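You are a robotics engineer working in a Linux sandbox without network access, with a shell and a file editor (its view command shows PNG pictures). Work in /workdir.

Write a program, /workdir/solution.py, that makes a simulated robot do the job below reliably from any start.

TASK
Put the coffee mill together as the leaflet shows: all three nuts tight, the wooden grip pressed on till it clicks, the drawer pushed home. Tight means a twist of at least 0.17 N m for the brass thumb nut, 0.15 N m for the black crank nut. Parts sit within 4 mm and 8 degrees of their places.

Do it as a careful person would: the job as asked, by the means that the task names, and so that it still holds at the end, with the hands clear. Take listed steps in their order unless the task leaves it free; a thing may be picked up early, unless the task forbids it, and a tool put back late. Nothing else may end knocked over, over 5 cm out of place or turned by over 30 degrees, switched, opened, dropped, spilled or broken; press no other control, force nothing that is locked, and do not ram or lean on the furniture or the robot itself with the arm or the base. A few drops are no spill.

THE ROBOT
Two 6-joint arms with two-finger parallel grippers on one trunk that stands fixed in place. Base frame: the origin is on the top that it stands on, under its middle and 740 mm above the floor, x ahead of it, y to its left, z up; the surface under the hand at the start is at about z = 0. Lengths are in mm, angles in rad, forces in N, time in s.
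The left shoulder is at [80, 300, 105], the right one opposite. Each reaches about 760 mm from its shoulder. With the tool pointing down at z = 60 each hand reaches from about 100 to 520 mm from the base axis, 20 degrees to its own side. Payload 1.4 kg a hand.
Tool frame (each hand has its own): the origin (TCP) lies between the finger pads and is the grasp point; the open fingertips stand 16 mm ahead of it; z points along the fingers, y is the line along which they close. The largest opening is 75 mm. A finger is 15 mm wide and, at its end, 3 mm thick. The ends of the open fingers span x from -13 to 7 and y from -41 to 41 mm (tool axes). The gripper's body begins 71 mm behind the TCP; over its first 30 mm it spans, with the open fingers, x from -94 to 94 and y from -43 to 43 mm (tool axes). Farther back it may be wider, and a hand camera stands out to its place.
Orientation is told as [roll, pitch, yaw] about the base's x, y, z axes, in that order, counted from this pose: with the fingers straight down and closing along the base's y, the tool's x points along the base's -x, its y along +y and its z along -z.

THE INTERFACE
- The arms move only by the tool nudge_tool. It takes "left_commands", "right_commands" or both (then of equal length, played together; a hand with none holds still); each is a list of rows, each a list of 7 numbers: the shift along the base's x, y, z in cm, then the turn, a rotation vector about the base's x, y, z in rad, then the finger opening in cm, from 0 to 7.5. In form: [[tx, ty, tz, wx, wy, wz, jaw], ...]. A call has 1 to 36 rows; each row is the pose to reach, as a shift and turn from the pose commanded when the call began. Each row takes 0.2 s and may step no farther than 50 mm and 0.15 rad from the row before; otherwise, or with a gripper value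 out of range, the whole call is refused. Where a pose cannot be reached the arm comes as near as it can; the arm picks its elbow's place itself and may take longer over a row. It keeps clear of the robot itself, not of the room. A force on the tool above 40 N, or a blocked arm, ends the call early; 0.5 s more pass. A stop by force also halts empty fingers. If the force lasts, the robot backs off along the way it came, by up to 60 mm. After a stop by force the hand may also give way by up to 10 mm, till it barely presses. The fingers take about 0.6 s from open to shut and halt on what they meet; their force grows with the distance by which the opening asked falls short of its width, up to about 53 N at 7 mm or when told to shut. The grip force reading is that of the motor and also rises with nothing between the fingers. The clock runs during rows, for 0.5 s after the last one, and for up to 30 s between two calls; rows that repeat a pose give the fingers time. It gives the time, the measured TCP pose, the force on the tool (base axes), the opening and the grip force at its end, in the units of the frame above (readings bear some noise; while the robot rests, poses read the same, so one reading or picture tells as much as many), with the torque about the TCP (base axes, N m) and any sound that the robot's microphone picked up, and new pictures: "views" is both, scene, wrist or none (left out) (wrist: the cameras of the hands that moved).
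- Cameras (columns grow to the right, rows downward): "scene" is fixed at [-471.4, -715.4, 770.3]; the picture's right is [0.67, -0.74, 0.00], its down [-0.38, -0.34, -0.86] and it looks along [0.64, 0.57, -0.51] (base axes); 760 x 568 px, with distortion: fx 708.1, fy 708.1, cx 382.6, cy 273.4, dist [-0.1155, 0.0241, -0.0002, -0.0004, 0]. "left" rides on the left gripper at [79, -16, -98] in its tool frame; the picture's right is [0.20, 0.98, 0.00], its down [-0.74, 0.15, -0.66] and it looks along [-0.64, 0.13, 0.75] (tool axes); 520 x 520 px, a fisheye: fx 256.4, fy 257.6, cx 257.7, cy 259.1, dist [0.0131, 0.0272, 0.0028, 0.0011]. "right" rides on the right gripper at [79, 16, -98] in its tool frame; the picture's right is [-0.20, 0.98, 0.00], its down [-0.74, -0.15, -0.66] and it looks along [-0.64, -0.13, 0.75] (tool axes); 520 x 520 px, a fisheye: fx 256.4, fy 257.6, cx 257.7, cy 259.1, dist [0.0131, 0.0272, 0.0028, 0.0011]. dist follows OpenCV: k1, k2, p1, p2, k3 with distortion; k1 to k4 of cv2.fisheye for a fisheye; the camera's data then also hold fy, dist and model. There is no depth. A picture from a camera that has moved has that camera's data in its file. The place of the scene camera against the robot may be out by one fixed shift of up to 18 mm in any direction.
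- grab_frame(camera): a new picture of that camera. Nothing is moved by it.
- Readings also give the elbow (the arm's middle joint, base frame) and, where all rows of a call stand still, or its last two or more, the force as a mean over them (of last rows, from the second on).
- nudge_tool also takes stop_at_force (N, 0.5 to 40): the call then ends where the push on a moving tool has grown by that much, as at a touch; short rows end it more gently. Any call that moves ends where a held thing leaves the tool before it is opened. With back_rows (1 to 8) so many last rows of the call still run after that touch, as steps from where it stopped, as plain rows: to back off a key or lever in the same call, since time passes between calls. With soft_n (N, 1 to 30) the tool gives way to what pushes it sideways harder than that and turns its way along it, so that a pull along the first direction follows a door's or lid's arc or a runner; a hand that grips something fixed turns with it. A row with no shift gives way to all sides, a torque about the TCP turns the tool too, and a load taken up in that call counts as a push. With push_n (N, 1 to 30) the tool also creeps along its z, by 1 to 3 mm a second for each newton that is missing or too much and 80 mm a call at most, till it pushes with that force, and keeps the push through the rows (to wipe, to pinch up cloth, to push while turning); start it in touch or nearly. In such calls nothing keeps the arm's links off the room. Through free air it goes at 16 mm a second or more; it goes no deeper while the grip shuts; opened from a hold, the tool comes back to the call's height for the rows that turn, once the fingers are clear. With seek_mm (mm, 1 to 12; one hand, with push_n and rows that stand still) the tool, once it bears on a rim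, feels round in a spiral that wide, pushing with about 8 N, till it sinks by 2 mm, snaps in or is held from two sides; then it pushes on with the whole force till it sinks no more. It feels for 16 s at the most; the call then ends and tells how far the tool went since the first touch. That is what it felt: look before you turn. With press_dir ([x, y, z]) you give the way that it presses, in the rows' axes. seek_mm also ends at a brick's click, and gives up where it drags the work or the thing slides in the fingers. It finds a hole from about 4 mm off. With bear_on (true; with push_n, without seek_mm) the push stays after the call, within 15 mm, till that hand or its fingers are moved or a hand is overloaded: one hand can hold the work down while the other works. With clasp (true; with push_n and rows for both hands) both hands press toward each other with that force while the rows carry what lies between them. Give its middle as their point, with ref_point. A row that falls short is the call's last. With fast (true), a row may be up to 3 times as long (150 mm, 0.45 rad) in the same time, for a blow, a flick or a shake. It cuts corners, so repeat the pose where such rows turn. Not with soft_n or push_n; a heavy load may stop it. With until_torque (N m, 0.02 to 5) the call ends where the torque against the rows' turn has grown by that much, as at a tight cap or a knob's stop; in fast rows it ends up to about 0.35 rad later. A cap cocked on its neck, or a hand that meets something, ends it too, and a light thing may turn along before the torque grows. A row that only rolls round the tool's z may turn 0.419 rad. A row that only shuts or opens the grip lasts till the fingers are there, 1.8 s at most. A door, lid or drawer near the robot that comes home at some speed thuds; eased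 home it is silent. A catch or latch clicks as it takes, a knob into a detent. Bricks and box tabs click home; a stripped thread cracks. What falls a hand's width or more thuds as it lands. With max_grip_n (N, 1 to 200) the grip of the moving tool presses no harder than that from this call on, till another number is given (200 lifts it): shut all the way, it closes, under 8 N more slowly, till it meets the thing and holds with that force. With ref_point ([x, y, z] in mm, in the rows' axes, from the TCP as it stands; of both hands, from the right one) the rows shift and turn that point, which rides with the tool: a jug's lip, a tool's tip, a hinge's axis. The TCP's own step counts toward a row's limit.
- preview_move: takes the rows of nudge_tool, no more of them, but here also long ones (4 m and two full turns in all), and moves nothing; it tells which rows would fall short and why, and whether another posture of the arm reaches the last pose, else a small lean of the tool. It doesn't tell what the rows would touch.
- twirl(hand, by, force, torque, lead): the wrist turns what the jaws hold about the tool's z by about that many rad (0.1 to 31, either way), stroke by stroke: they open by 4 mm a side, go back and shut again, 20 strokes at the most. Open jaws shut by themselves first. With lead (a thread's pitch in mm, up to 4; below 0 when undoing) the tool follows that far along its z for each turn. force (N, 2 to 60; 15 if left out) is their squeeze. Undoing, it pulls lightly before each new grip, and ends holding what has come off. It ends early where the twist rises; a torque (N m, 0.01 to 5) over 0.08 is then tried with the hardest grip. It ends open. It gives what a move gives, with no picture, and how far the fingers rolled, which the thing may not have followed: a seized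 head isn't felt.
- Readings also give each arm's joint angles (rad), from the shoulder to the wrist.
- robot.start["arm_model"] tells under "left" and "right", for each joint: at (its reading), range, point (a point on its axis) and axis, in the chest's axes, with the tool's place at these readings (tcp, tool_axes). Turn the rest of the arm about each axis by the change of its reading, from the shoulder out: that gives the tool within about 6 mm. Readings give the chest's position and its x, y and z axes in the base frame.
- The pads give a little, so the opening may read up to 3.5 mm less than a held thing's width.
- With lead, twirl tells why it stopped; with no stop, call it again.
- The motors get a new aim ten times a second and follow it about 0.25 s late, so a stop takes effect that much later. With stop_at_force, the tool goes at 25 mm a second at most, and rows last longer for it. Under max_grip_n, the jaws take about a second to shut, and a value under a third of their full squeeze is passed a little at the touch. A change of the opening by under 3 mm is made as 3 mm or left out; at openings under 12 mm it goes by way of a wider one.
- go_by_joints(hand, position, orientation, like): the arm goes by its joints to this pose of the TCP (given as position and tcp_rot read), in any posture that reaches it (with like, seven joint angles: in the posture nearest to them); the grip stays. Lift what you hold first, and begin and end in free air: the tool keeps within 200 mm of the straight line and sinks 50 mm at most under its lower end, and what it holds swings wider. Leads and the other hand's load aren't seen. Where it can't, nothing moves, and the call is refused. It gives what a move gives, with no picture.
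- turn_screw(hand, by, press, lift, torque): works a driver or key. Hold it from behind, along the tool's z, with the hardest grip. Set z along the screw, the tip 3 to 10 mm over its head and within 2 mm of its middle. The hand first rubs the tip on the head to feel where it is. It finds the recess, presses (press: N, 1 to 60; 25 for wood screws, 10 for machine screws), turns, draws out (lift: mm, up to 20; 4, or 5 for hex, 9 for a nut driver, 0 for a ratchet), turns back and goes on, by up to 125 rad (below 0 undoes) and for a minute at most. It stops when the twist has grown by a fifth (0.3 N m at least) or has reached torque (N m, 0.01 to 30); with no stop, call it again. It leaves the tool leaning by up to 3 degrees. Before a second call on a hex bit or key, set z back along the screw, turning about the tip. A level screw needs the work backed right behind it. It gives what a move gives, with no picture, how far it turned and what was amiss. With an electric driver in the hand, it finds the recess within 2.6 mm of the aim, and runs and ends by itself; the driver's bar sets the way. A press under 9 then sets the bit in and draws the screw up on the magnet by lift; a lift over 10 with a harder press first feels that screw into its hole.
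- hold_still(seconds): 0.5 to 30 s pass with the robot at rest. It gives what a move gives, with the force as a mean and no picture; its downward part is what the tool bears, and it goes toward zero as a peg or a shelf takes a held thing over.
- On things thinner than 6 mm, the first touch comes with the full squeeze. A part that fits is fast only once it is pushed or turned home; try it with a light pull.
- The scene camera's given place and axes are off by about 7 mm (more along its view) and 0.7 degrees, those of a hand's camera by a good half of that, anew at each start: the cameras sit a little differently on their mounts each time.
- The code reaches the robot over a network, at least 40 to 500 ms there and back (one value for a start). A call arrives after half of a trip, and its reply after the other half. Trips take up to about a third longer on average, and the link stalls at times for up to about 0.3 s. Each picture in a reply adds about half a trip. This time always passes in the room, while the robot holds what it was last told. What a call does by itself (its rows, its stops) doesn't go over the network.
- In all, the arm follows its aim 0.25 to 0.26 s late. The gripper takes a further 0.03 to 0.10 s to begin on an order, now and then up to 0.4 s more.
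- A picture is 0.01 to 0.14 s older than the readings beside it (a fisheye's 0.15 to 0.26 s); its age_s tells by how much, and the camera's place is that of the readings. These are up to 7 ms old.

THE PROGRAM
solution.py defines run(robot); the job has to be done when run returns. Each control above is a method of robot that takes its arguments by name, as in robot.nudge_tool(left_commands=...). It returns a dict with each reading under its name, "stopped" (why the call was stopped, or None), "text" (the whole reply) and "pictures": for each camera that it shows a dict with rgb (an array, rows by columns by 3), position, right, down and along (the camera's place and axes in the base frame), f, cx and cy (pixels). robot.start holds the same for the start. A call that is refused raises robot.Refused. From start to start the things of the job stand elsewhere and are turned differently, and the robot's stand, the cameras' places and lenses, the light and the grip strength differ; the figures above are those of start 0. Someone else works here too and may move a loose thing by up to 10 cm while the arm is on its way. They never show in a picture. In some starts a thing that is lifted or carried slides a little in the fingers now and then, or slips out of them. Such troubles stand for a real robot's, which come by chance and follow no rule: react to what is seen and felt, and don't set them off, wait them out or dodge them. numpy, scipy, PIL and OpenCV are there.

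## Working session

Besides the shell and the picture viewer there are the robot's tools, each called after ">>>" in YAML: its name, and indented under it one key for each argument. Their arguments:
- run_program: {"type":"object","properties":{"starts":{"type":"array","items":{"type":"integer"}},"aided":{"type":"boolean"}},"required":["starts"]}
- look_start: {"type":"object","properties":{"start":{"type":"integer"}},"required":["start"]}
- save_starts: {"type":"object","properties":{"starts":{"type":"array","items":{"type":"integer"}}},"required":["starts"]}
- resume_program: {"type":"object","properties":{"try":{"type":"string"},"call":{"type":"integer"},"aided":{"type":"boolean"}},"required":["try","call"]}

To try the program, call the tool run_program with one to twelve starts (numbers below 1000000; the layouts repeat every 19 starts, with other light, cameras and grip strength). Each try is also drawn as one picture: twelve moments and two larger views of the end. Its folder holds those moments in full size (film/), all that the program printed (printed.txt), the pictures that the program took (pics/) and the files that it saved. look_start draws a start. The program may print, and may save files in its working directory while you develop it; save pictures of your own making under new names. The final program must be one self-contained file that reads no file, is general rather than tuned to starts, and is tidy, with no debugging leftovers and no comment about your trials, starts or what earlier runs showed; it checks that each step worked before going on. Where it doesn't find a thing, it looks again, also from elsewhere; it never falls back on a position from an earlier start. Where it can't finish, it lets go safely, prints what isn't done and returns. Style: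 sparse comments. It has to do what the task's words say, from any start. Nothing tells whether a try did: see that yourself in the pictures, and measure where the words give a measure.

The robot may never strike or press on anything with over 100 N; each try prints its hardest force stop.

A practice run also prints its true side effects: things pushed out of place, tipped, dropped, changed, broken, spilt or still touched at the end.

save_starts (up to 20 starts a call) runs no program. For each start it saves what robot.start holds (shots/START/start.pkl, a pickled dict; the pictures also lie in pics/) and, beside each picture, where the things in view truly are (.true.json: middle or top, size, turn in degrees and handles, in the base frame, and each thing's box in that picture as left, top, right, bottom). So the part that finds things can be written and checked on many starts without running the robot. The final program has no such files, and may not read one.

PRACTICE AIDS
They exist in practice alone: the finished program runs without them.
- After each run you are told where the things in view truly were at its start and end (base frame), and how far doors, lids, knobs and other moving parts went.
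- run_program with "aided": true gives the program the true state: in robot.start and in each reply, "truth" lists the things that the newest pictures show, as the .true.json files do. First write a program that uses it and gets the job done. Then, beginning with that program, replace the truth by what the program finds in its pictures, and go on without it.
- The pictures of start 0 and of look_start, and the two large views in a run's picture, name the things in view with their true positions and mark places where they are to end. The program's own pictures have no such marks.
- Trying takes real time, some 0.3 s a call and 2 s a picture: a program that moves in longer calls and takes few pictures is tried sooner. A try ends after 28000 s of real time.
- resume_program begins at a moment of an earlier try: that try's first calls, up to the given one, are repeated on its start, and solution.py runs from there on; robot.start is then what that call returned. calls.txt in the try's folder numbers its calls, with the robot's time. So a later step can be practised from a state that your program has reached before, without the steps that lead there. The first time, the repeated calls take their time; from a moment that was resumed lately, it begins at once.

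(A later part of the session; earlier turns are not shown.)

```bash
cd /workdir/dev; cat survey.py
```

```text
# Heading from the shoulder, distance, height, tilt, lean and roll of the right hand; the left one mirrors them.
SURVEY = [(0, 290, 200, 14, 0, 0), (-12, 170, 195, 12, 0, 0), (15, 210, 195, 10, -6, -75), (22, 330, 195, 18, -8, -60),
          (38, 400, 190, 24, 0, 0), (48, 330, 205, 38, 12, 20), (58, 240, 200, 12, 0, 0), (45, 260, 195, 10, 8, 70),
          (12, 300, 195, 14, 10, 65)]
UNKNOWN = [block(-300, 900, -900, 900, -50, 0), block(100, 420, -200, 520, 0, 125), block(480, 900, -300, 420, 0, 270)]
HAND_PLAY = vec(2, 2, 1.5, 0.007, 0.007, 0.007)
MILL_PLAY = vec(3, 3, 0.02)
HELD_PLAY = vec(0.7, 0.3, 0.5, 0.012, 0.012, 0.015)
SLIP_PLAY = vec(1.5, 0.4, 1.0, 0.015, 0.04, 0.02)
CROSS_PLAY = vec(2.5, 0.4, 2.5, 0.012, 0.03, 0.015, 0.5, 0.5, 0.5)
PADS = vec(0, 0, 6)
WOBBLE = dict(spindle=vec(0.2, 0.2, 0.3, 0.02, 0.02, 0.1), hopper=vec(0.5, 0.5, 0.3, 0.004, 0.004, 0.008),
              crank=vec(0.5, 0.5, 0.3, 0.025, 0.025, 0.04))
Sight = namedtuple('Sight', 'view score')
Guess = namedtuple('Guess', 'merit score pose')
LOOSE = 'hopper drawer cover dish ring crank spindle washer nut1 nut2 cap bush grip'.split()


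def survey_pose(side, heading, distance, height, tilt, lean, roll):
    s = 1 if side == 'right' else -1
    heading, tilt, lean, roll = np.radians([s * heading, tilt, s * lean, s * roll])
    return pose(rz(heading) @ ry(-tilt) @ rx(lean) @ DOWN @ rz(-roll),
                shoulder(side) * [1, 1, 0] + rz(heading) @ vec(distance, 0, height))


def parked(side):
    return vec(0.75 if side == 'left' else -0.75, -0.25, 1.55, 1.2, 0, 0)


def middle(name, T):
    return apply(T, SHAPES[kind(name)].middle)


def finger_poses(tool, gap):
    return [tool @ np.diag([1, side, 1, 1]) @ pose(p=(0, gap / 2, 0)) for side in (1, -1)]


def finger_screens(arm, view):
    return [(FINGER, inv(view.C) @ T) for T in finger_poses(arm.tool, arm.gap)]


def best_of(guesses):
    return max(guesses, key=lambda guess: guess[0])


def pitches(name):
    return np.array([0, -1, 1, -2, 2]) * min(4 / SHAPES[kind(name)].radius, 0.17)


def long_slides(arm):
    reach = min(0.6 * SHAPES[kind(arm.held)].radius + 4, 28)
    return [np.r_[way * far, 0, 0, 0] for way in (-arm.tool[2, :3], UP) for far in np.arange(6, reach, 3)]


def oddness(A, B):
    """What a fit has to gain for a held part to count as moved from A to B."""
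    angle = apart(A, B)[1]
    return 0.004 * np.linalg.norm(apply(B @ inv(A), PADS) - PADS) + 0.2 * angle + 0.1 * (1 - np.exp(-(angle / 0.07) ** 2))


def slipped(arm, view):
    """The hold that the hand took, or another one if a slide in the fingers fits the picture clearly better."""
    shape, down, part = SHAPES[kind(arm.held)], -arm.tool[2, :3], inv(arm.anchor)

    def tried(start, play=SLIP_PLAY):
        T = moved(part, start, PADS)
        f = fit([(view, shape)], lambda x: [inv(arm.mount) @ moved(T, x, PADS)], play, reaches=(5, 3, 2))
        T = moved(T, f.x, PADS)
        return Guess(f.score[0] - oddness(part, T), f.score, T)

    kept = tried(np.zeros(6), HELD_PLAY)
    starts = [np.r_[slide * down, 0, turn, 0] for slide in (0, 4, -4, 8) for turn in pitches(arm.held)]
    best = best_of(map(tried, starts + long_slides(arm) * int(kept.score[0] < 0.36)))
    #D note('slipped', kept.merit, best.merit, best.score, change(part, best.pose))
    return inv(best.pose) if best.merit > kept.merit + 0.07 and best.score[0] > 0.31 else arm.anchor


def two_view_hold(arm, view):
    """The hold that best fits both the hand's own last picture and one from the side; None if that shows too little."""
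    shape, part, outer = SHAPES[kind(arm.held)], inv(arm.grasp), inv(view.C) @ arm.tool
    ray = unit(apply(part, shape.middle) - arm.mount[:3, 3])

    def tried(start, slid=False):
        def poses(x):
            U = moved(T, x, PADS)
            return [outer @ shifted(U, np.cross(ray, x[6:])), inv(arm.mount) @ U]

        T = moved(part, start, PADS)
        f = fit([(view, shape), (arm.seen, shape)], poses, CROSS_PLAY, reaches=(6, 3, 2))
        U = moved(T, f.x, PADS)
        depth = ray @ (apply(U, shape.middle) - apply(T if slid else part, shape.middle))
        merit = (f.score - 0.25) @ [min(f.seen[0] / 60, 1), 0.6] - oddness(part, U) - 0.003 * depth ** 2
        return Guess(merit, f.score * (f.seen > 20), U)

    best = best_of(tried(np.r_[ray * by, 0, turn, 0]) for by in (0, -3.5, 3.5) for turn in pitches(arm.held))
    if best.score.max() < 0.36:
        best = best_of([best, *(tried(start, True) for start in long_slides(arm))])
    #D note('   cross', best.score, change(part, best.pose), change(part, best.pose)[:3] @ ray)
    return inv(best.pose) if best.score[0] > 0.3 else None


def best_guess(views, name, guesses, play):
    """The merit and the pose of the guess from which a part fits the views best."""
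    def tried(T):
        f = fit([(view, SHAPES[name]) for view in views], lambda x: [inv(view.C) @ moved(T, x) for view in views], play, reaches=(6, 3, 2))
        return (f.score - 0.2) @ f.seen ** 0.5, moved(T, f.x)

    found = [tried(T) for T in guesses]
    #D note('guesses', name, np.array(sorted(f[0] for f in found)[::-1][:6]))
    return best_of(found)


class Lookout:
    """Both arms, and what their cameras find."""

    def __init__(self, robot):
        self.robot, self.readings = robot, dict(robot.start)
        self.arms = [Arm(robot, side, self.readings) for side in ('right', 'left')]
        self.world, self.sweeps = None, 0
        for arm in self.arms:
            other = self.other(arm)
            arm.neighbours = Obstacles(BASES + other.bulk(parked(other.side), 75))

    def other(self, arm):
        return self.arms[arm is self.arms[0]]

    def scene(self, *without):
        return self.world.fixed() + self.world.bulk(*without) if self.world else UNKNOWN

    def obstacles(self, arm, *without):
        other = self.other(arm)
        return Obstacles(self.scene(arm.held, *without) + other.bulk(other.q, other.gap))

    def airspace(self, arm):
        """The obstacles for travel, which keeps above low things wherever they may have been put."""
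        return Obstacles(self.obstacles(arm).items + [block(-400, 1000, -900, 900, -60, 28)])

    def park(self, arm):
        if np.abs(arm.q - parked(arm.side)).max() > 0.1:
            arm.travel(parked(arm.side), self.airspace(arm))

    def use(self, arm):
        self.park(self.other(arm))
        return arm

    def nearest(self, point):
        return min(self.arms, key=lambda arm: np.linalg.norm(point - shoulder(arm.side)))

    def sweep(self, arm):
        views, aside, obstacles = [], (0, 9, -8)[self.sweeps // 2 % 3], self.obstacles(self.use(arm))
        self.sweeps += 1
        for k, place in enumerate(SURVEY):
            arm.jaw = (75, 50, 30)[k % 3]
            for rise in (0, 25, 50):
                q = arm.solve(survey_pose(arm.side, *vec(aside, 0, rise, rise / 2, 0, 0) + place))
                if margin(q) > 0 and arm.clearance(q, obstacles) > 14 and arm.route(q, obstacles):
                    arm.travel(q, obstacles, look=True)
                    views.append(arm.snap())
                    break
        return views

    def survey(self):
        views, first = [], {arm: [] for arm in self.arms}
        if not self.sweeps:
            first = {arm: [arm.view()] for arm in self.arms}
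            for arm in self.arms:
                arm.play([vec(-10, 0, 12, 0, 0, 0), vec(-20, 0, 40, 0, -0.12, 0), vec(-30, 0, 70, 0, -0.24, 0)])
        for arm in self.arms:
            seen = first[arm] + self.sweep(arm)
            fit_mount(arm, seen[:7])
            views += map(arm.prepare, seen)
        marks = [(SHAPES['board'], T) for T in rough_calibration(views, self.arms)]
        world = World(calibrate(views, self.arms, marks, (8, 5, 3, 2))[0])
        mills = search('body', views, world, *world.region())
        if not mills:
            raise Trouble('the mill was not found')
        marks = [(SHAPES['board'], T) for T in world.boards] + [(SHAPES['body'], mills[0].pose)]
        *boards, mill = calibrate(views, self.arms, marks, (10, 8, 5, 3, 2, 2))[0]
        world = World(boards)
        world.put_mill(face_studs(flat(*mill[:2, 3], heading_of(mill)), best_views(views, middle('body', mill), 14)))
        world.bases = [placed([item], arm.base)[0] for item, arm in zip(BASES, self.arms)]
        for view in views:
            view.screens = [(SHAPES['body'], inv(view.C) @ world.things['body'])]
        world.things['leaflet'] = find_leaflet(views, world).pose
        for least in (0.33, 0.2):
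            for name in (name for name in LOOSE if name not in world.things):
                holders = world.holders(name)
                found = search(kind(name), views, world, *world.region(), holders, 0 if holders and least > 0.3 else 10)
                #D note(name, found and (found[0].edge, middle(name, found[0].pose), np.degrees(tilt_of(found[0].pose))))
                if found and found[0].edge > least:
                    world.set_down(name, found[0].pose)
        self.world = world
        self.face_drawer(views)
        world.home = world.things['body']

    def face_drawer(self, views):
        """Settles on which of its two possible sides the mill has the drawer's opening."""
        ways = [self.world.things['body'] @ pose(rz(turn)) for turn in (0, np.pi)]
        for attempt in range(5):
            votes = [(shows_opening(T, view), k) for k, T in enumerate(ways) for view in views]
            votes = [k if seen else 1 - k for seen, k in votes if seen is not None]
            if votes:
                return self.world.put_mill(ways[int(np.mean(votes) > 0.5)])
            T = min(ways, key=lambda T: -T[0, 1])
            point = apply(T, (0, -75, 22))
            arm = self.nearest(point) if attempt % 2 == 0 else self.other(self.nearest(point))
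            views = [self.look_at(arm, point, views[-1:], lambda eye: 12 * max(0.55 - facing(T, eye), 0)).view]
        raise Trouble("the drawer's opening was not found")

    def look_at(self, arm, point, before=(), rate=lambda eye: 0, far=165, **free):
        """Observes a point from a place unlike those of the views before."""
        def cost(option):
            alike = [unit(option[2] - point) @ unit(view.C[:3, 3] - point) for view in before]
            return option[0] + rate(option[2]) + 12 * max([a - 0.8 for a in alike] + [0])

        for arm in (arm, self.other(arm)):
            obstacles = self.airspace(self.use(arm))
            for _, q, _ in sorted(look_poses(arm, point, obstacles, far), key=cost)[:6]:
                arm.jaw = arm.jaw if arm.held else 75
                if arm.route(q, obstacles):
                    arm.travel(q, obstacles, look=True)
                    return self.observe(arm, **free)
        raise Trouble('no hand can look there')

    def observe(self, arm, boards=True, search=False, **free):
        """Takes a picture and fits to it the hand's place, the mill's, the held part's, and those of the free things.

        Each free thing comes with how far it may have moved."""
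        world, before = self.world, arm.drift
        arm.drift = np.eye(4)
        view, tool, other = arm.picture(), arm.tool, self.other(arm)
        view.screens = finger_screens(other, view)
        if search:
            arm.anchor = slipped(arm, view)
        if 'crank' in world.fitted:
            world.turn_crank(0, 0.5)
        loose_fits = [name for name in WOBBLE if name in world.fitted and (name == 'crank' or 'cover' not in world.fitted) and name not in free]
        free = {name: np.diag(play) if play.ndim == 1 else play for name, play in {**{n: WOBBLE[n] for n in loose_fits}, **free}.items()}
        mill, part, hand = world.things['body'], inv(arm.anchor), tool[:3, 3]
        seats = {name: seat for name, seat in dict(world.fitted, body=np.eye(4)).items() if world.shows(name)}
        loose = {name: world.things[name] for name in free if name not in seats}
        marks = [*zip(('board1', 'board2'), world.boards), ('cup', shifted(world.cup, -BOARD * UP))] * boards
        names = [*seats, *loose, *(name for name, _ in marks), *[arm.held] * bool(arm.held)]
        slots = {name: slice(16 + 6 * k, 22 + 6 * k) for k, name in enumerate(free)}

        def own(name, T, x):
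            pivot = PIVOTS.get(name, SHAPES[kind(name)].middle)
            return moved(T, free[name] @ x[slots[name]], apply(T, pivot)) if name in free else T

        def state(x):
            base = moved(mill, (*x[6:8], 0, 0, 0, x[8]))
            things = {name: own(name, T, x) for name, T in [*((name, base @ seat) for name, seat in seats.items()), *loose.items()]}
            if 'grip' in seats:
                things['grip'] = own('grip', things['crank'] @ inv(seats['crank']) @ seats['grip'], x)
            return moved(np.eye(4), x, hand), things, moved(part, x[9:15], PADS)

        def poses(x):
            drift, things, in_hand = state(x)
            inward, held = inv(drift @ view.C), inv(arm.mount) @ in_hand
            held[:3, 3] *= 1 + x[15]
            return [inward @ T for T in [*things.values(), *(T for _, T in marks)]] + [held] * bool(arm.held)

        size = 0.25 / SHAPES[kind(arm.held)].radius if arm.held else 1
        prior = np.r_[HAND_PLAY, MILL_PLAY * (0.01 if other.held else 1), HELD_PLAY, size, np.ones(6 * len(free))]
        start = np.r_[change(tool, before @ tool) * 0.7, np.zeros(len(prior) - 6)]
        items, body = [(view, SHAPES[kind(name)]) for name in names], names.index('body')

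        def rating(f):
            return np.average(f.score[:len(seats)], weights=f.seen[:len(seats)] ** 0.5 + 1e-6)

        def body_score(f):
            return f.score[body] if f.seen[body] > 100 else rating(f)

        found = fit(items, poses, prior, start, (9, 6, 4, 2, 2))
        for far, enough in ((8, 0.4), (15, 0.27)):
            if body_score(found) < enough and found.seen[:len(seats)].sum() > 100 and not boards:
                starts = [np.r_[view.C[:3, :3] @ rz(a)[:, 0] * far, start[3:]] for a in np.arange(far - 1) * 2 * np.pi / (far - 1)]
                others = [fit(items, poses, prior * np.r_[2, 2, 2, np.ones(len(prior) - 3)], x, (9, 6, 4, 2, 2)) for x in starts]
                #D note('   restart', body_score(found), np.array([body_score(f) for f in others]))
                found = max([found, *others], key=lambda f: rating(f) + 0.03 * (f is found))
        arm.drift, things, in_hand = state(found.x)
        arm.grasp, arm.seen, view.C = inv(in_hand), view, arm.drift @ view.C
        world.update({name: T for name, T in things.items() if name == 'crank' or name not in loose_fits})
        view.screens = [(SHAPES[name], inv(view.C) @ things[name]) for name in ('body', 'hopper') if name in seats]
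        view.screens.append((SHAPES['cup'], inv(view.C) @ shifted(world.cup, -BOARD * UP)))
        score = {name: value if seen > 15 else None for name, value, seen in zip(names, found.score, found.seen)}
        score['body'] = body_score(found) if found.seen[:len(seats)].sum() > 15 else None
        score.update({name: score[name] + allowance(name, [view], things[name]) for name in loose if score[name]})
        #D note('obs', found.x[:6], 'mill', found.x[6:9], *([arm.held, found.x[9:15], found.x[15] * 100] if arm.held else []), *[(n, free[n] @ found.x[k]) for n, k in slots.items()], ' '.join('%s:%d' % (n[:3], v * 100) for n, v in score.items() if v is not None))
        #D last = arm.held or (list(free) or [0])[-1]
        #D last and show(view, {**{n: world.things[n] for n in [*seats, *loose] if n != last}, last: arm.part if arm.held else world.things[last]}, 'obs')
        return Sight(view, score)

    def watch(self, arm, poses, point):
        """Has the other hand look at a point from the side, clear of the arm at these poses. Returns whether it can."""
        helper, own, joints = self.other(arm), unit(point - apply(poses[-1], arm.mount[:3, 3])), map(arm.solve, poses)
        space = self.airspace(helper)
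        obstacles = Obstacles(space.items + [item for q in joints if q is not None for item in arm.bulk(q, arm.gap + 10)])
        corners = apply(poses[-1] @ inv(arm.grasp), load_balls(kind(arm.held))[:, :3])
        fingers = [inv(T) for T in finger_poses(poses[-1], arm.gap)]

        def cost(option):
            ray = unit(point - option[2])
            hidden = np.any([FINGER.hides(apply(T, corners), apply(T, option[2])) for T in fingers], 0).mean()
            return option[0] + 8 * (own @ ray) ** 2 + 6 * ray[2] ** 2 + 5 * hidden ** 2

        helper.jaw = 75
        for _, q, _ in sorted(look_poses(helper, point, obstacles, 175, (20, 35, 50, 65), (10, 25, 39)), key=cost)[:5]:
            if helper.route(q, space):
                try:
                    helper.travel(q, space, look=True)
                except Trouble:
                    break
                #D note('watch', helper.side, apply(helper.tool, helper.mount[:3, 3]) - point, own)
                return True
        self.park(helper)
        return False

    def cross_check(self, arm):
        """Has the other hand's camera measure what the camera that rides with the held part cannot."""
        name = arm.held
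        self.world.things[name] = arm.part
        view, score = self.observe(self.other(arm), False, **{name: vec(2, 2, 2, 0.02, 0.02, 0.02)})
        del self.world.things[name]
        view.screens += finger_screens(arm, view)
        grasp = two_view_hold(arm, view) if (score['body'] or 0) > 0.33 else None
        if grasp is not None:
            arm.grasp = arm.anchor = grasp

    def locate_mill(self, sure=0.3):
        """Makes sure that the mill is where it was, and finds it again if it is not."""
        world, views, was = self.world, [], self.world.things['body']
        centre = middle('body', was)
        near = self.nearest(centre)
        for arm in (near, self.other(near)) * 2:
            sight = self.look_at(arm, middle('body', world.things['body']) + 30 * UP, views, far=260)
            if (sight.score['body'] or 0) > sure:
                return
            sight.view.screens = []
            views.append(sight.view)
            found = search('body', views, World(world.boards), centre - 160, centre + 160)
            T = found[0].pose if found and found[0].edge > 0.24 else was
            world.put_mill(flat(*T[:2, 3], heading_of(was) + wrap(heading_of(T) - heading_of(was), np.pi / 2)))
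        raise Trouble('the mill was not found')

    def look_for(self, name, T, views):
        """Looks closely for a loose thing near T, then round about, till it is clear how it lies. Returns whether it is there."""
        world, sort, hints, votes, reach = self.world, kind(name), [T], Counter(), 45

        def steep(eye):
            return 10 * max(unit(eye - centre)[2] - 0.78, 0) * (len(LOOKS[sort][1]) > 1)

        for least in (0.37, 0.36, 0.34):
            centre = middle(name, hints[0])
            views.append(self.look_at(self.nearest(centre), centre, views, steep).view)
            found = search(sort, views[-1:], world.without(name), centre - reach, centre + reach, hints, 5)
            #D found and show(views[-1], {name: found[0].pose}, 'locate')
            if not found or found[0].edge < least:
                #D note('locate', name, 'NOT SEEN', found[:1] and found[0].edge)
                reach = 45 if votes else 130
                continue
            there = middle(name, found[0].pose)
            ways = {rest_of(sort, f.pose): f for f in found[::-1] if np.linalg.norm(middle(name, f.pose) - there) < 20}
            votes.update({way: max(f.merit, 0) for way, f in ways.items()})
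            first, *others = sorted(ways, key=votes.get, reverse=True)
            #D note('locate', name, [(way, ways[way].edge, ways[way].merit, votes[way]) for way in (first, *others)], [t[:4] for t in truth(self, TRUE[sort])])
            hints, reach = [ways[way].pose for way in (first, *others)], 45
            world.set_down(name, hints[0])
            if all(votes[first] > 1.35 * votes[way] for way in others):
                break
        return bool(votes)

    def locate(self, name):
        """Looks for a loose thing where it was, then all over the table."""
        world, views = self.world, []
        if name in world.perched or name in world.things and self.look_for(name, world.things[name], views):
            return world.things[name]
        for arm in self.arms:
            views += map(arm.prepare, self.sweep(arm))
        tried = []
        for found in search(kind(name), views, world.without(name), *world.region(), world.holders(name)):
            if len(tried) < 3 and all(apart(found.pose, T)[0] > 60 for T in tried):
                tried.append(found.pose)
                if self.look_for(name, found.pose, []):
                    return world.things[name]
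        raise Trouble(f'the {LABELS[kind(name)]} was not found')
```

```bash
cd /workdir/dev; cp final_v1.py ../solution.py; cat plan.py; cat world.py
```

```text
Grasp = namedtuple('Grasp', 'pose width cost tilt')
Plan = namedtuple('Plan', 'arm grasp pick place cost')

# Where a part is taken: the point between the pads, its width there, and the headings of the hand (degrees).
HOLDS = dict(
    ring=[((0, 0, 11), 43.4, [0])], spindle=[((0, 0, 68), 9.8, [0]), ((0, 0, 80), 9.8, [0])],
    hopper=[((0, 0, 47), 60.4, range(0, 180, 15))], nut=[((0, 0, 14), 24.3, [0])], bush=[((0, 0, 14), 23.9, [0])],
    cover=[((0, 0, 10.5), 35.4, [0])], washer=[((0, 0, 2.9), 21.5, [0])], cap=[((0, 0, 15.3), 28, [0])],
    grip=[((0, 0, 24), 28.8, [0])], crank=[((0, 0, 8), 20, [0, 180]), ((0, 0, 10), 20, [0, 180])],
    drawer=[((0, 16, 26), 55.4, [90, 270]), ((0, 22, 26), 55.4, [90, 270]), ((0, -1.45, 39), 11.3, [0, 180])])
HOLDS_UPSIDE_DOWN = dict(
    HOLDS, nut=[((0, 0, 9.5), 24.3, [0])], bush=[((0, 0, 8.3), 23.9, [0])], cap=[((0, 0, 14.5), 28, [0])],
    ring=[((0, 0, 7), 43.4, [0])], cover=[((0, 0, 2), 60.8, [0])], hopper=[((0, 0, 10), 59.5, [0])])
OFF_THE_GROUND = Grasp(pose(hand_frame(0, 0), (0, 0, 17.3)), 21.5, 9, 0)
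# Holds with the very fingertips, for thin parts that lie on the table.
LAST_RESORT = dict(washer=[OFF_THE_GROUND], spindle=[
    Grasp(pose(hand_frame(0, np.radians(tilt)), (0, 0, 56)) @ pose(p=(-2 * np.sign(tilt), 0, -12.5)), 9.8, 6, tilt)
    for tilt in (60, 65, 70, -55, -60)])


@lru_cache(None)
def grasps(name, tilts=range(-50, 51, 10), depths=(4, 8, 11)):
    found, own = list(LAST_RESORT.get(name, [])), Obstacles(BULK[name])
    for tilt in tilts:
        for point, width, headings in (HOLDS_UPSIDE_DOWN if abs(tilt) > 110 else HOLDS)[name]:
            for heading in headings:
                R = hand_frame(np.radians(heading), np.radians(tilt))
                for depth in depths:
                    across = depth / 7 if abs(tilt) > 110 else np.clip(-1 + depth * tilt / 150, -1.5, 2)
                    G = pose(R, point - R @ vec(across, 0, depth))
                    if own.clearance(carry(G, hand_balls(opened(width)))) > -1:
                        found.append(Grasp(G, width, min(abs(tilt) / 40, 1.8) ** 2 + (depth / 11) ** 2, tilt))
    return sorted(found, key=lambda g: g.cost)


def rough_grasps(name, start):
    """Holds across a part's middle from any side: good enough to lift it out of a tight place."""
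    shape, centre, found = SHAPES[name], probes(name)[0].mean(0), []
    for yaw in np.arange(12) * np.pi / 6:
        for tilt in (0, 0.45, -0.45):
            R = start[:3, :3].T @ hand_frame(yaw, tilt)
            across = (shape.corners - centre) @ R[:, 1]
            point = centre + R[:, 1] * (across.max() + across.min()) / 2
            found += [Grasp(pose(R, point - depth * R[:, 2]), np.ptp(across), np.ptp(across) / 4, None) for depth in (8, 11)]
    return sorted((g for g in found if g.width < 62), key=lambda g: g.cost)


def opened(width, room=7):
    return min(width + min(2 * room, width), 75)


def strain(arm, T, gaps, obstacles, least=1.0):
    """A cost for having the hand at T, or None where it cannot be."""
    q = arm.solve(T)
    if margin(q) < 0.05 or any(np.abs(q - barred).max() < 0.13 for barred in arm.barred):
        return None
    balls = np.vstack([hand_balls(gap, arm.palm) for gap in gaps])
    balls[:, 3] += arm.caution * (balls[:, 2] < -30)
    clear = obstacles.clearance(carry(T, balls), least + 11)
    own = arm.body_clearance(q, balls, obstacles) if clear > least else 0
    if own < 8:
        return None
    tight = 0.5 * np.exp((least - clear) / 2.5) + 2 * np.exp((8 - own) / 6) + np.exp((0.05 - margin(q)) / 0.08)
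    return tight + 0.08 * q[5] ** 2 + 0.1 * q[4] ** 2


def total(costs):
    """The sum of costs that are worked out one by one; None as soon as one is."""
    result = 0
    for cost in costs:
        if cost is None:
            return None
        result += cost
    return result


def backed(T, by):
    return T @ pose(p=(0, 0, -by))


def turned(T, angle, centre):
    return moved(T, vec(0, 0, 0, 0, 0, angle), centre)


def cheapest(options, cost):
    rated = [(c, k) for k, c in enumerate(map(cost, options)) if c is not None]
    return (min(rated)[0], options[min(rated)[1]]) if rated else (None, None)


def spun(name, T, G, step=10):
    """T @ G for all turns about its z that leave the part as it is."""
    return [T @ pose(rz(turn)) @ G for turn in np.radians(np.arange(0, 360, LOOKS[name][2] or step))]


def pick_cost(arm, T, width, obstacles):
    if T[2, 2] > -0.55 or abs(T[2, 1]) > 0.25:
        return None
    gap, far = opened(width), np.linalg.norm(T[:2, 3] - shoulder(arm.side)[:2])
    stages = [(T, [gap, width], 1.0), (backed(T, 18), [gap], 2), (backed(T, 40), [gap], 4), (shifted(T, 45 * UP), [width], 3)]
    cost = total(strain(arm, U, gaps, obstacles, least) for U, gaps, least in stages)
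    if cost:
        sight = np.linspace(apply(backed(T, 40), arm.mount[:3, 3]), apply(T, (0, 0, -5)), 14)
        return cost + 20 * T[2, 1] ** 2 + (max(far - 380, 0) / 130) ** 2 + 3 * (obstacles.distances(sight).min() < 3)


def best_pick(arm, name, start, grasp, obstacles):
    if start is None:
        return 0, None
    return cheapest(spun(name, start, grasp.pose), lambda T: pick_cost(arm, T, grasp.width, obstacles))


def place_cost(arm, T, width, obstacles, way):
    """`way` leads from the part's seat out into free air."""
    gap = opened(width, 4)
    stages = [(T, [width, gap], 0.6), (shifted(T, way), [width], 3), (shifted(T, way / 2), [width], 1.5),
              (shifted(T, 30 * UP), [gap], 1.5)]
    return total(strain(arm, U, gaps, obstacles, least) for U, gaps, least in stages)


def span(arm, T, centre, width, obstacles, limit=-3.4):
    """How far toward the limit the hand can turn from T about the upright through a point."""
    angles = np.linspace(0, limit, int(abs(limit) / 0.2) + 2)
    for angle, further in zip(angles, angles[1:]):
        if strain(arm, turned(T, further, centre), [width, opened(width)], obstacles, 2) is None:
            return abs(angle)
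    return abs(limit)


def plan_carry(arms, name, start, choices, ends, cost, obstacles):
    """The cheapest way to take a part from its start (None: from anywhere) to one of ends(grasp), or None."""
    best = None
    for grasp in choices:
        for arm in arms:
            if best and grasp.cost > best.cost - 0.6:
                return best
            pick, at = best_pick(arm, name, start, grasp, obstacles)
            if pick is None or best and grasp.cost + pick > best.cost - 0.3:
                continue
            place, to = cheapest(ends(grasp), lambda T: cost(arm, T, grasp))
            if place is not None and (best is None or grasp.cost + pick + place < best.cost):
                best = Plan(arm, grasp, at, to, grasp.cost + pick + place)
    return best


def plan_strokes(arms, name, seat, obstacles):
    """The hold on a nut from which the hand can turn it farthest clockwise: a plan whose cost is that angle."""
    best = Plan(None, None, None, None, 0)
    for grasp in grasps(name, range(10, 50, 5), (8,)):
        for arm in arms:
            poses = spun(name, seat, grasp.pose)
            free = [total(strain(arm, shifted(T, UP * up), [grasp.width, opened(grasp.width)], obstacles, 2) for up in (0, 7))
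                    is not None for T in poses]
            for k, T in enumerate(poses):
                steps = next((n for n in range(19) if not free[k - n]), 19) - 1
                if np.radians(10 * steps) > best.cost * 1.1 and place_cost(arm, T, opened(grasp.width), obstacles, 35 * UP):
                    best = Plan(arm, grasp, None, T, np.radians(10 * steps))
    return best


def set_on(name, T, grasp, spot):
    """The hand's pose T, shifted so that the held part stands on the spot."""
    part = T @ inv(grasp)
    return shifted(T, spot - [*apply(part, SHAPES[name].middle)[:2], apply(part, SHAPES[name].corners)[:, 2].min()])


def look_poses(arm, point, obstacles, far=165.0, tilts=(0, 15, 30, 45), angles=(8, 24)):
    """Joint readings from which the hand's camera sees a point clear of the fingers, easiest first."""
    found = []
    outward = np.arctan2(*(point - shoulder(arm.side))[1::-1])
    for reach in (far, far + 40, far + 90):
        for tilt in tilts:
            for swing in (0, -30, 30, -60, 60, -95, 95):
                for angle in angles:
                    R = hand_frame(outward + np.radians(swing), np.radians(tilt))
                    T = pose(R, point - R @ (arm.mount[:3, 3] + reach * ry(-np.radians(angle))[:, 2]))
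                    cost, eye = strain(arm, T, [75], obstacles, 14), apply(T, arm.mount[:3, 3])
                    if cost is not None:
                        hidden = obstacles.distances(np.linspace(point + unit(eye - point) * 25, eye, 16)).min() < 6
                        found.append((cost + (reach - far) / 60 + (tilt + angle - tilts[1] - angles[0]) ** 2 / 2500 + 3 * hidden, arm.solve(T), eye))
    return sorted(found, key=lambda f: f[0])
class World:
    """Where the things are."""

    def __init__(self, boards):
        self.boards = sorted(boards, key=lambda T: T[1, 3])
        self.things, self.fitted, self.perched = {}, {}, set()
        self.home, self.bases = None, BASES
        self.cup = self.boards[1] @ pose(p=(5, -50, BOARD))

    def region(self):
        return (40, self.boards[0][1, 3] - 330), (540, self.boards[1][1, 3] + 230)

    def holders(self, name):
        return dict(spindle=[self.cup], washer=[self.boards[0] @ pose(p=(85, 0, 16))]).get(name, [])

    def without(self, name):
        other = World(self.boards)
        other.things, other.home = {n: T for n, T in self.things.items() if n != name}, self.home
        return other

    def fixed(self):
        """The table and the boards come first."""
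        return [block(-400, 1000, -900, 900, -60, 0), *(item for T in self.boards for item in placed(BULK['board'], T)),
                post(60, 0, 100), (pose(ry(-0.336), (-88, 0, 340)), vec(32, 32, 280), -1), *placed(BULK['pegs'], self.boards[0]),
                *placed(BULK['cup'], self.boards[1] @ pose(p=(5, -50, 0))), *self.bases]

    def bulk(self, *without):
        return [item for name, T in self.things.items() if name not in without for item in placed(BULK[kind(name)], T)]

    def taken(self, name):
        bases = [post(48, 0, 200, *shoulder(side)[:2]) for side in ('left', 'right')] + self.bases
        cup = [] if name == 'spindle' else placed(BULK['cup'], self.boards[1] @ pose(p=(5, -50, 0)))
        return Obstacles(self.bulk(name) + bases + cup + [post(70, 0, 300, 0, 0)])

    def support(self, P):
        height = np.zeros(P.shape[:-1])
        for T in self.boards:
            height[(np.abs(apply(inv(T), P)[..., :2]) < [124, 104]).all(-1)] = BOARD
        if self.home is not None:
            height[(np.abs(apply(inv(self.things['body']), P)[..., :2]) < 62).all(-1)] = TOP
        return np.where((np.abs(apply(inv(self.boards[0]), P)[..., :2] - [85, 0]) < [5, 12]).all(-1), 16, height)

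    def leeway(self, name, T):
        """How far a thing found near T may be off it; it may lean where the ground under it is uneven."""
        under = self.support(apply(T, SHAPES[name].corners))
        if name == 'crank' or T[2, 3] > TOP + 3 or np.ptp(under) > 0 and name not in ('body', 'leaflet', 'washer'):
            return vec(5, 5, 3, 0.15, 0.15, 0.15)
        return vec(5, 5, 0.8, 0.03, 0.03, 0.15) * (1 if SHAPES[name].radius < 70 else vec(3, 3, 1, 0.2, 0.2, 1))

    def grounded(self, name, T, most=3.5):
        """T, lifted out of the ground if it is sunk in a little."""
        corners = apply(T, SHAPES[kind(name)].corners)
        ground = self.support(corners)
        sunk = ground - corners[:, 2]
        return shifted(T, UP * sunk[sunk < np.where(ground > ground.min(), 3.5, most)].max(initial=0))

    def set_down(self, name, T):
        """Notes where a loose thing lies; a round one gets its y axis level, and so does the crank on even ground."""
        if not LOOKS[kind(name)][2]:
            T = pose(rz(np.arctan2(T[1, 2], T[0, 2])) @ ry(tilt_of(T)), T[:3, 3])
        elif name == 'crank' and np.ptp(self.support(apply(T, SHAPES[name].corners))) == 0:
            T = moved(T, np.r_[0, 0, 0, -T[2, 1] * T[:3, 0]], apply(T, PIVOTS[name]))
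        self.things[name] = self.grounded(name, T, 8)

    def put_mill(self, T):
        self.things['body'] = T
        for name, seat in self.fitted.items():
            self.things[name] = T @ seat

    def mark_fitted(self, name, T):
        self.fitted[name], self.things[name] = inv(self.things['body']) @ T, T

    def turn_crank(self, angle, keep=0.0):
        """Notes a turn of the crank, and keeps only a share of its lean and shift off the spindle."""
        seat = self.fitted['crank']
        level = pose(rz(heading_of(seat)) @ ry(0.02), UP * SEATS['crank'].height)
        step = pose(rz(angle)) @ moved(level, keep * change(level, seat)) @ inv(seat)
        for name in {'crank', 'grip'} & set(self.fitted):
            self.mark_fitted(name, self.things['body'] @ step @ self.fitted[name])

    def update(self, poses):
        self.put_mill(poses['body'])
        for name, T in poses.items():
            if name in self.fitted:
                self.mark_fitted(name, T)
            else:
                self.things[name] = T

    def shows(self, name):
        """Whether a fitted part helps to find the mill in a picture."""
        return name != 'drawer' and dict(ring='hopper', bush='cover', washer='cap').get(name) not in self.fitted
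```

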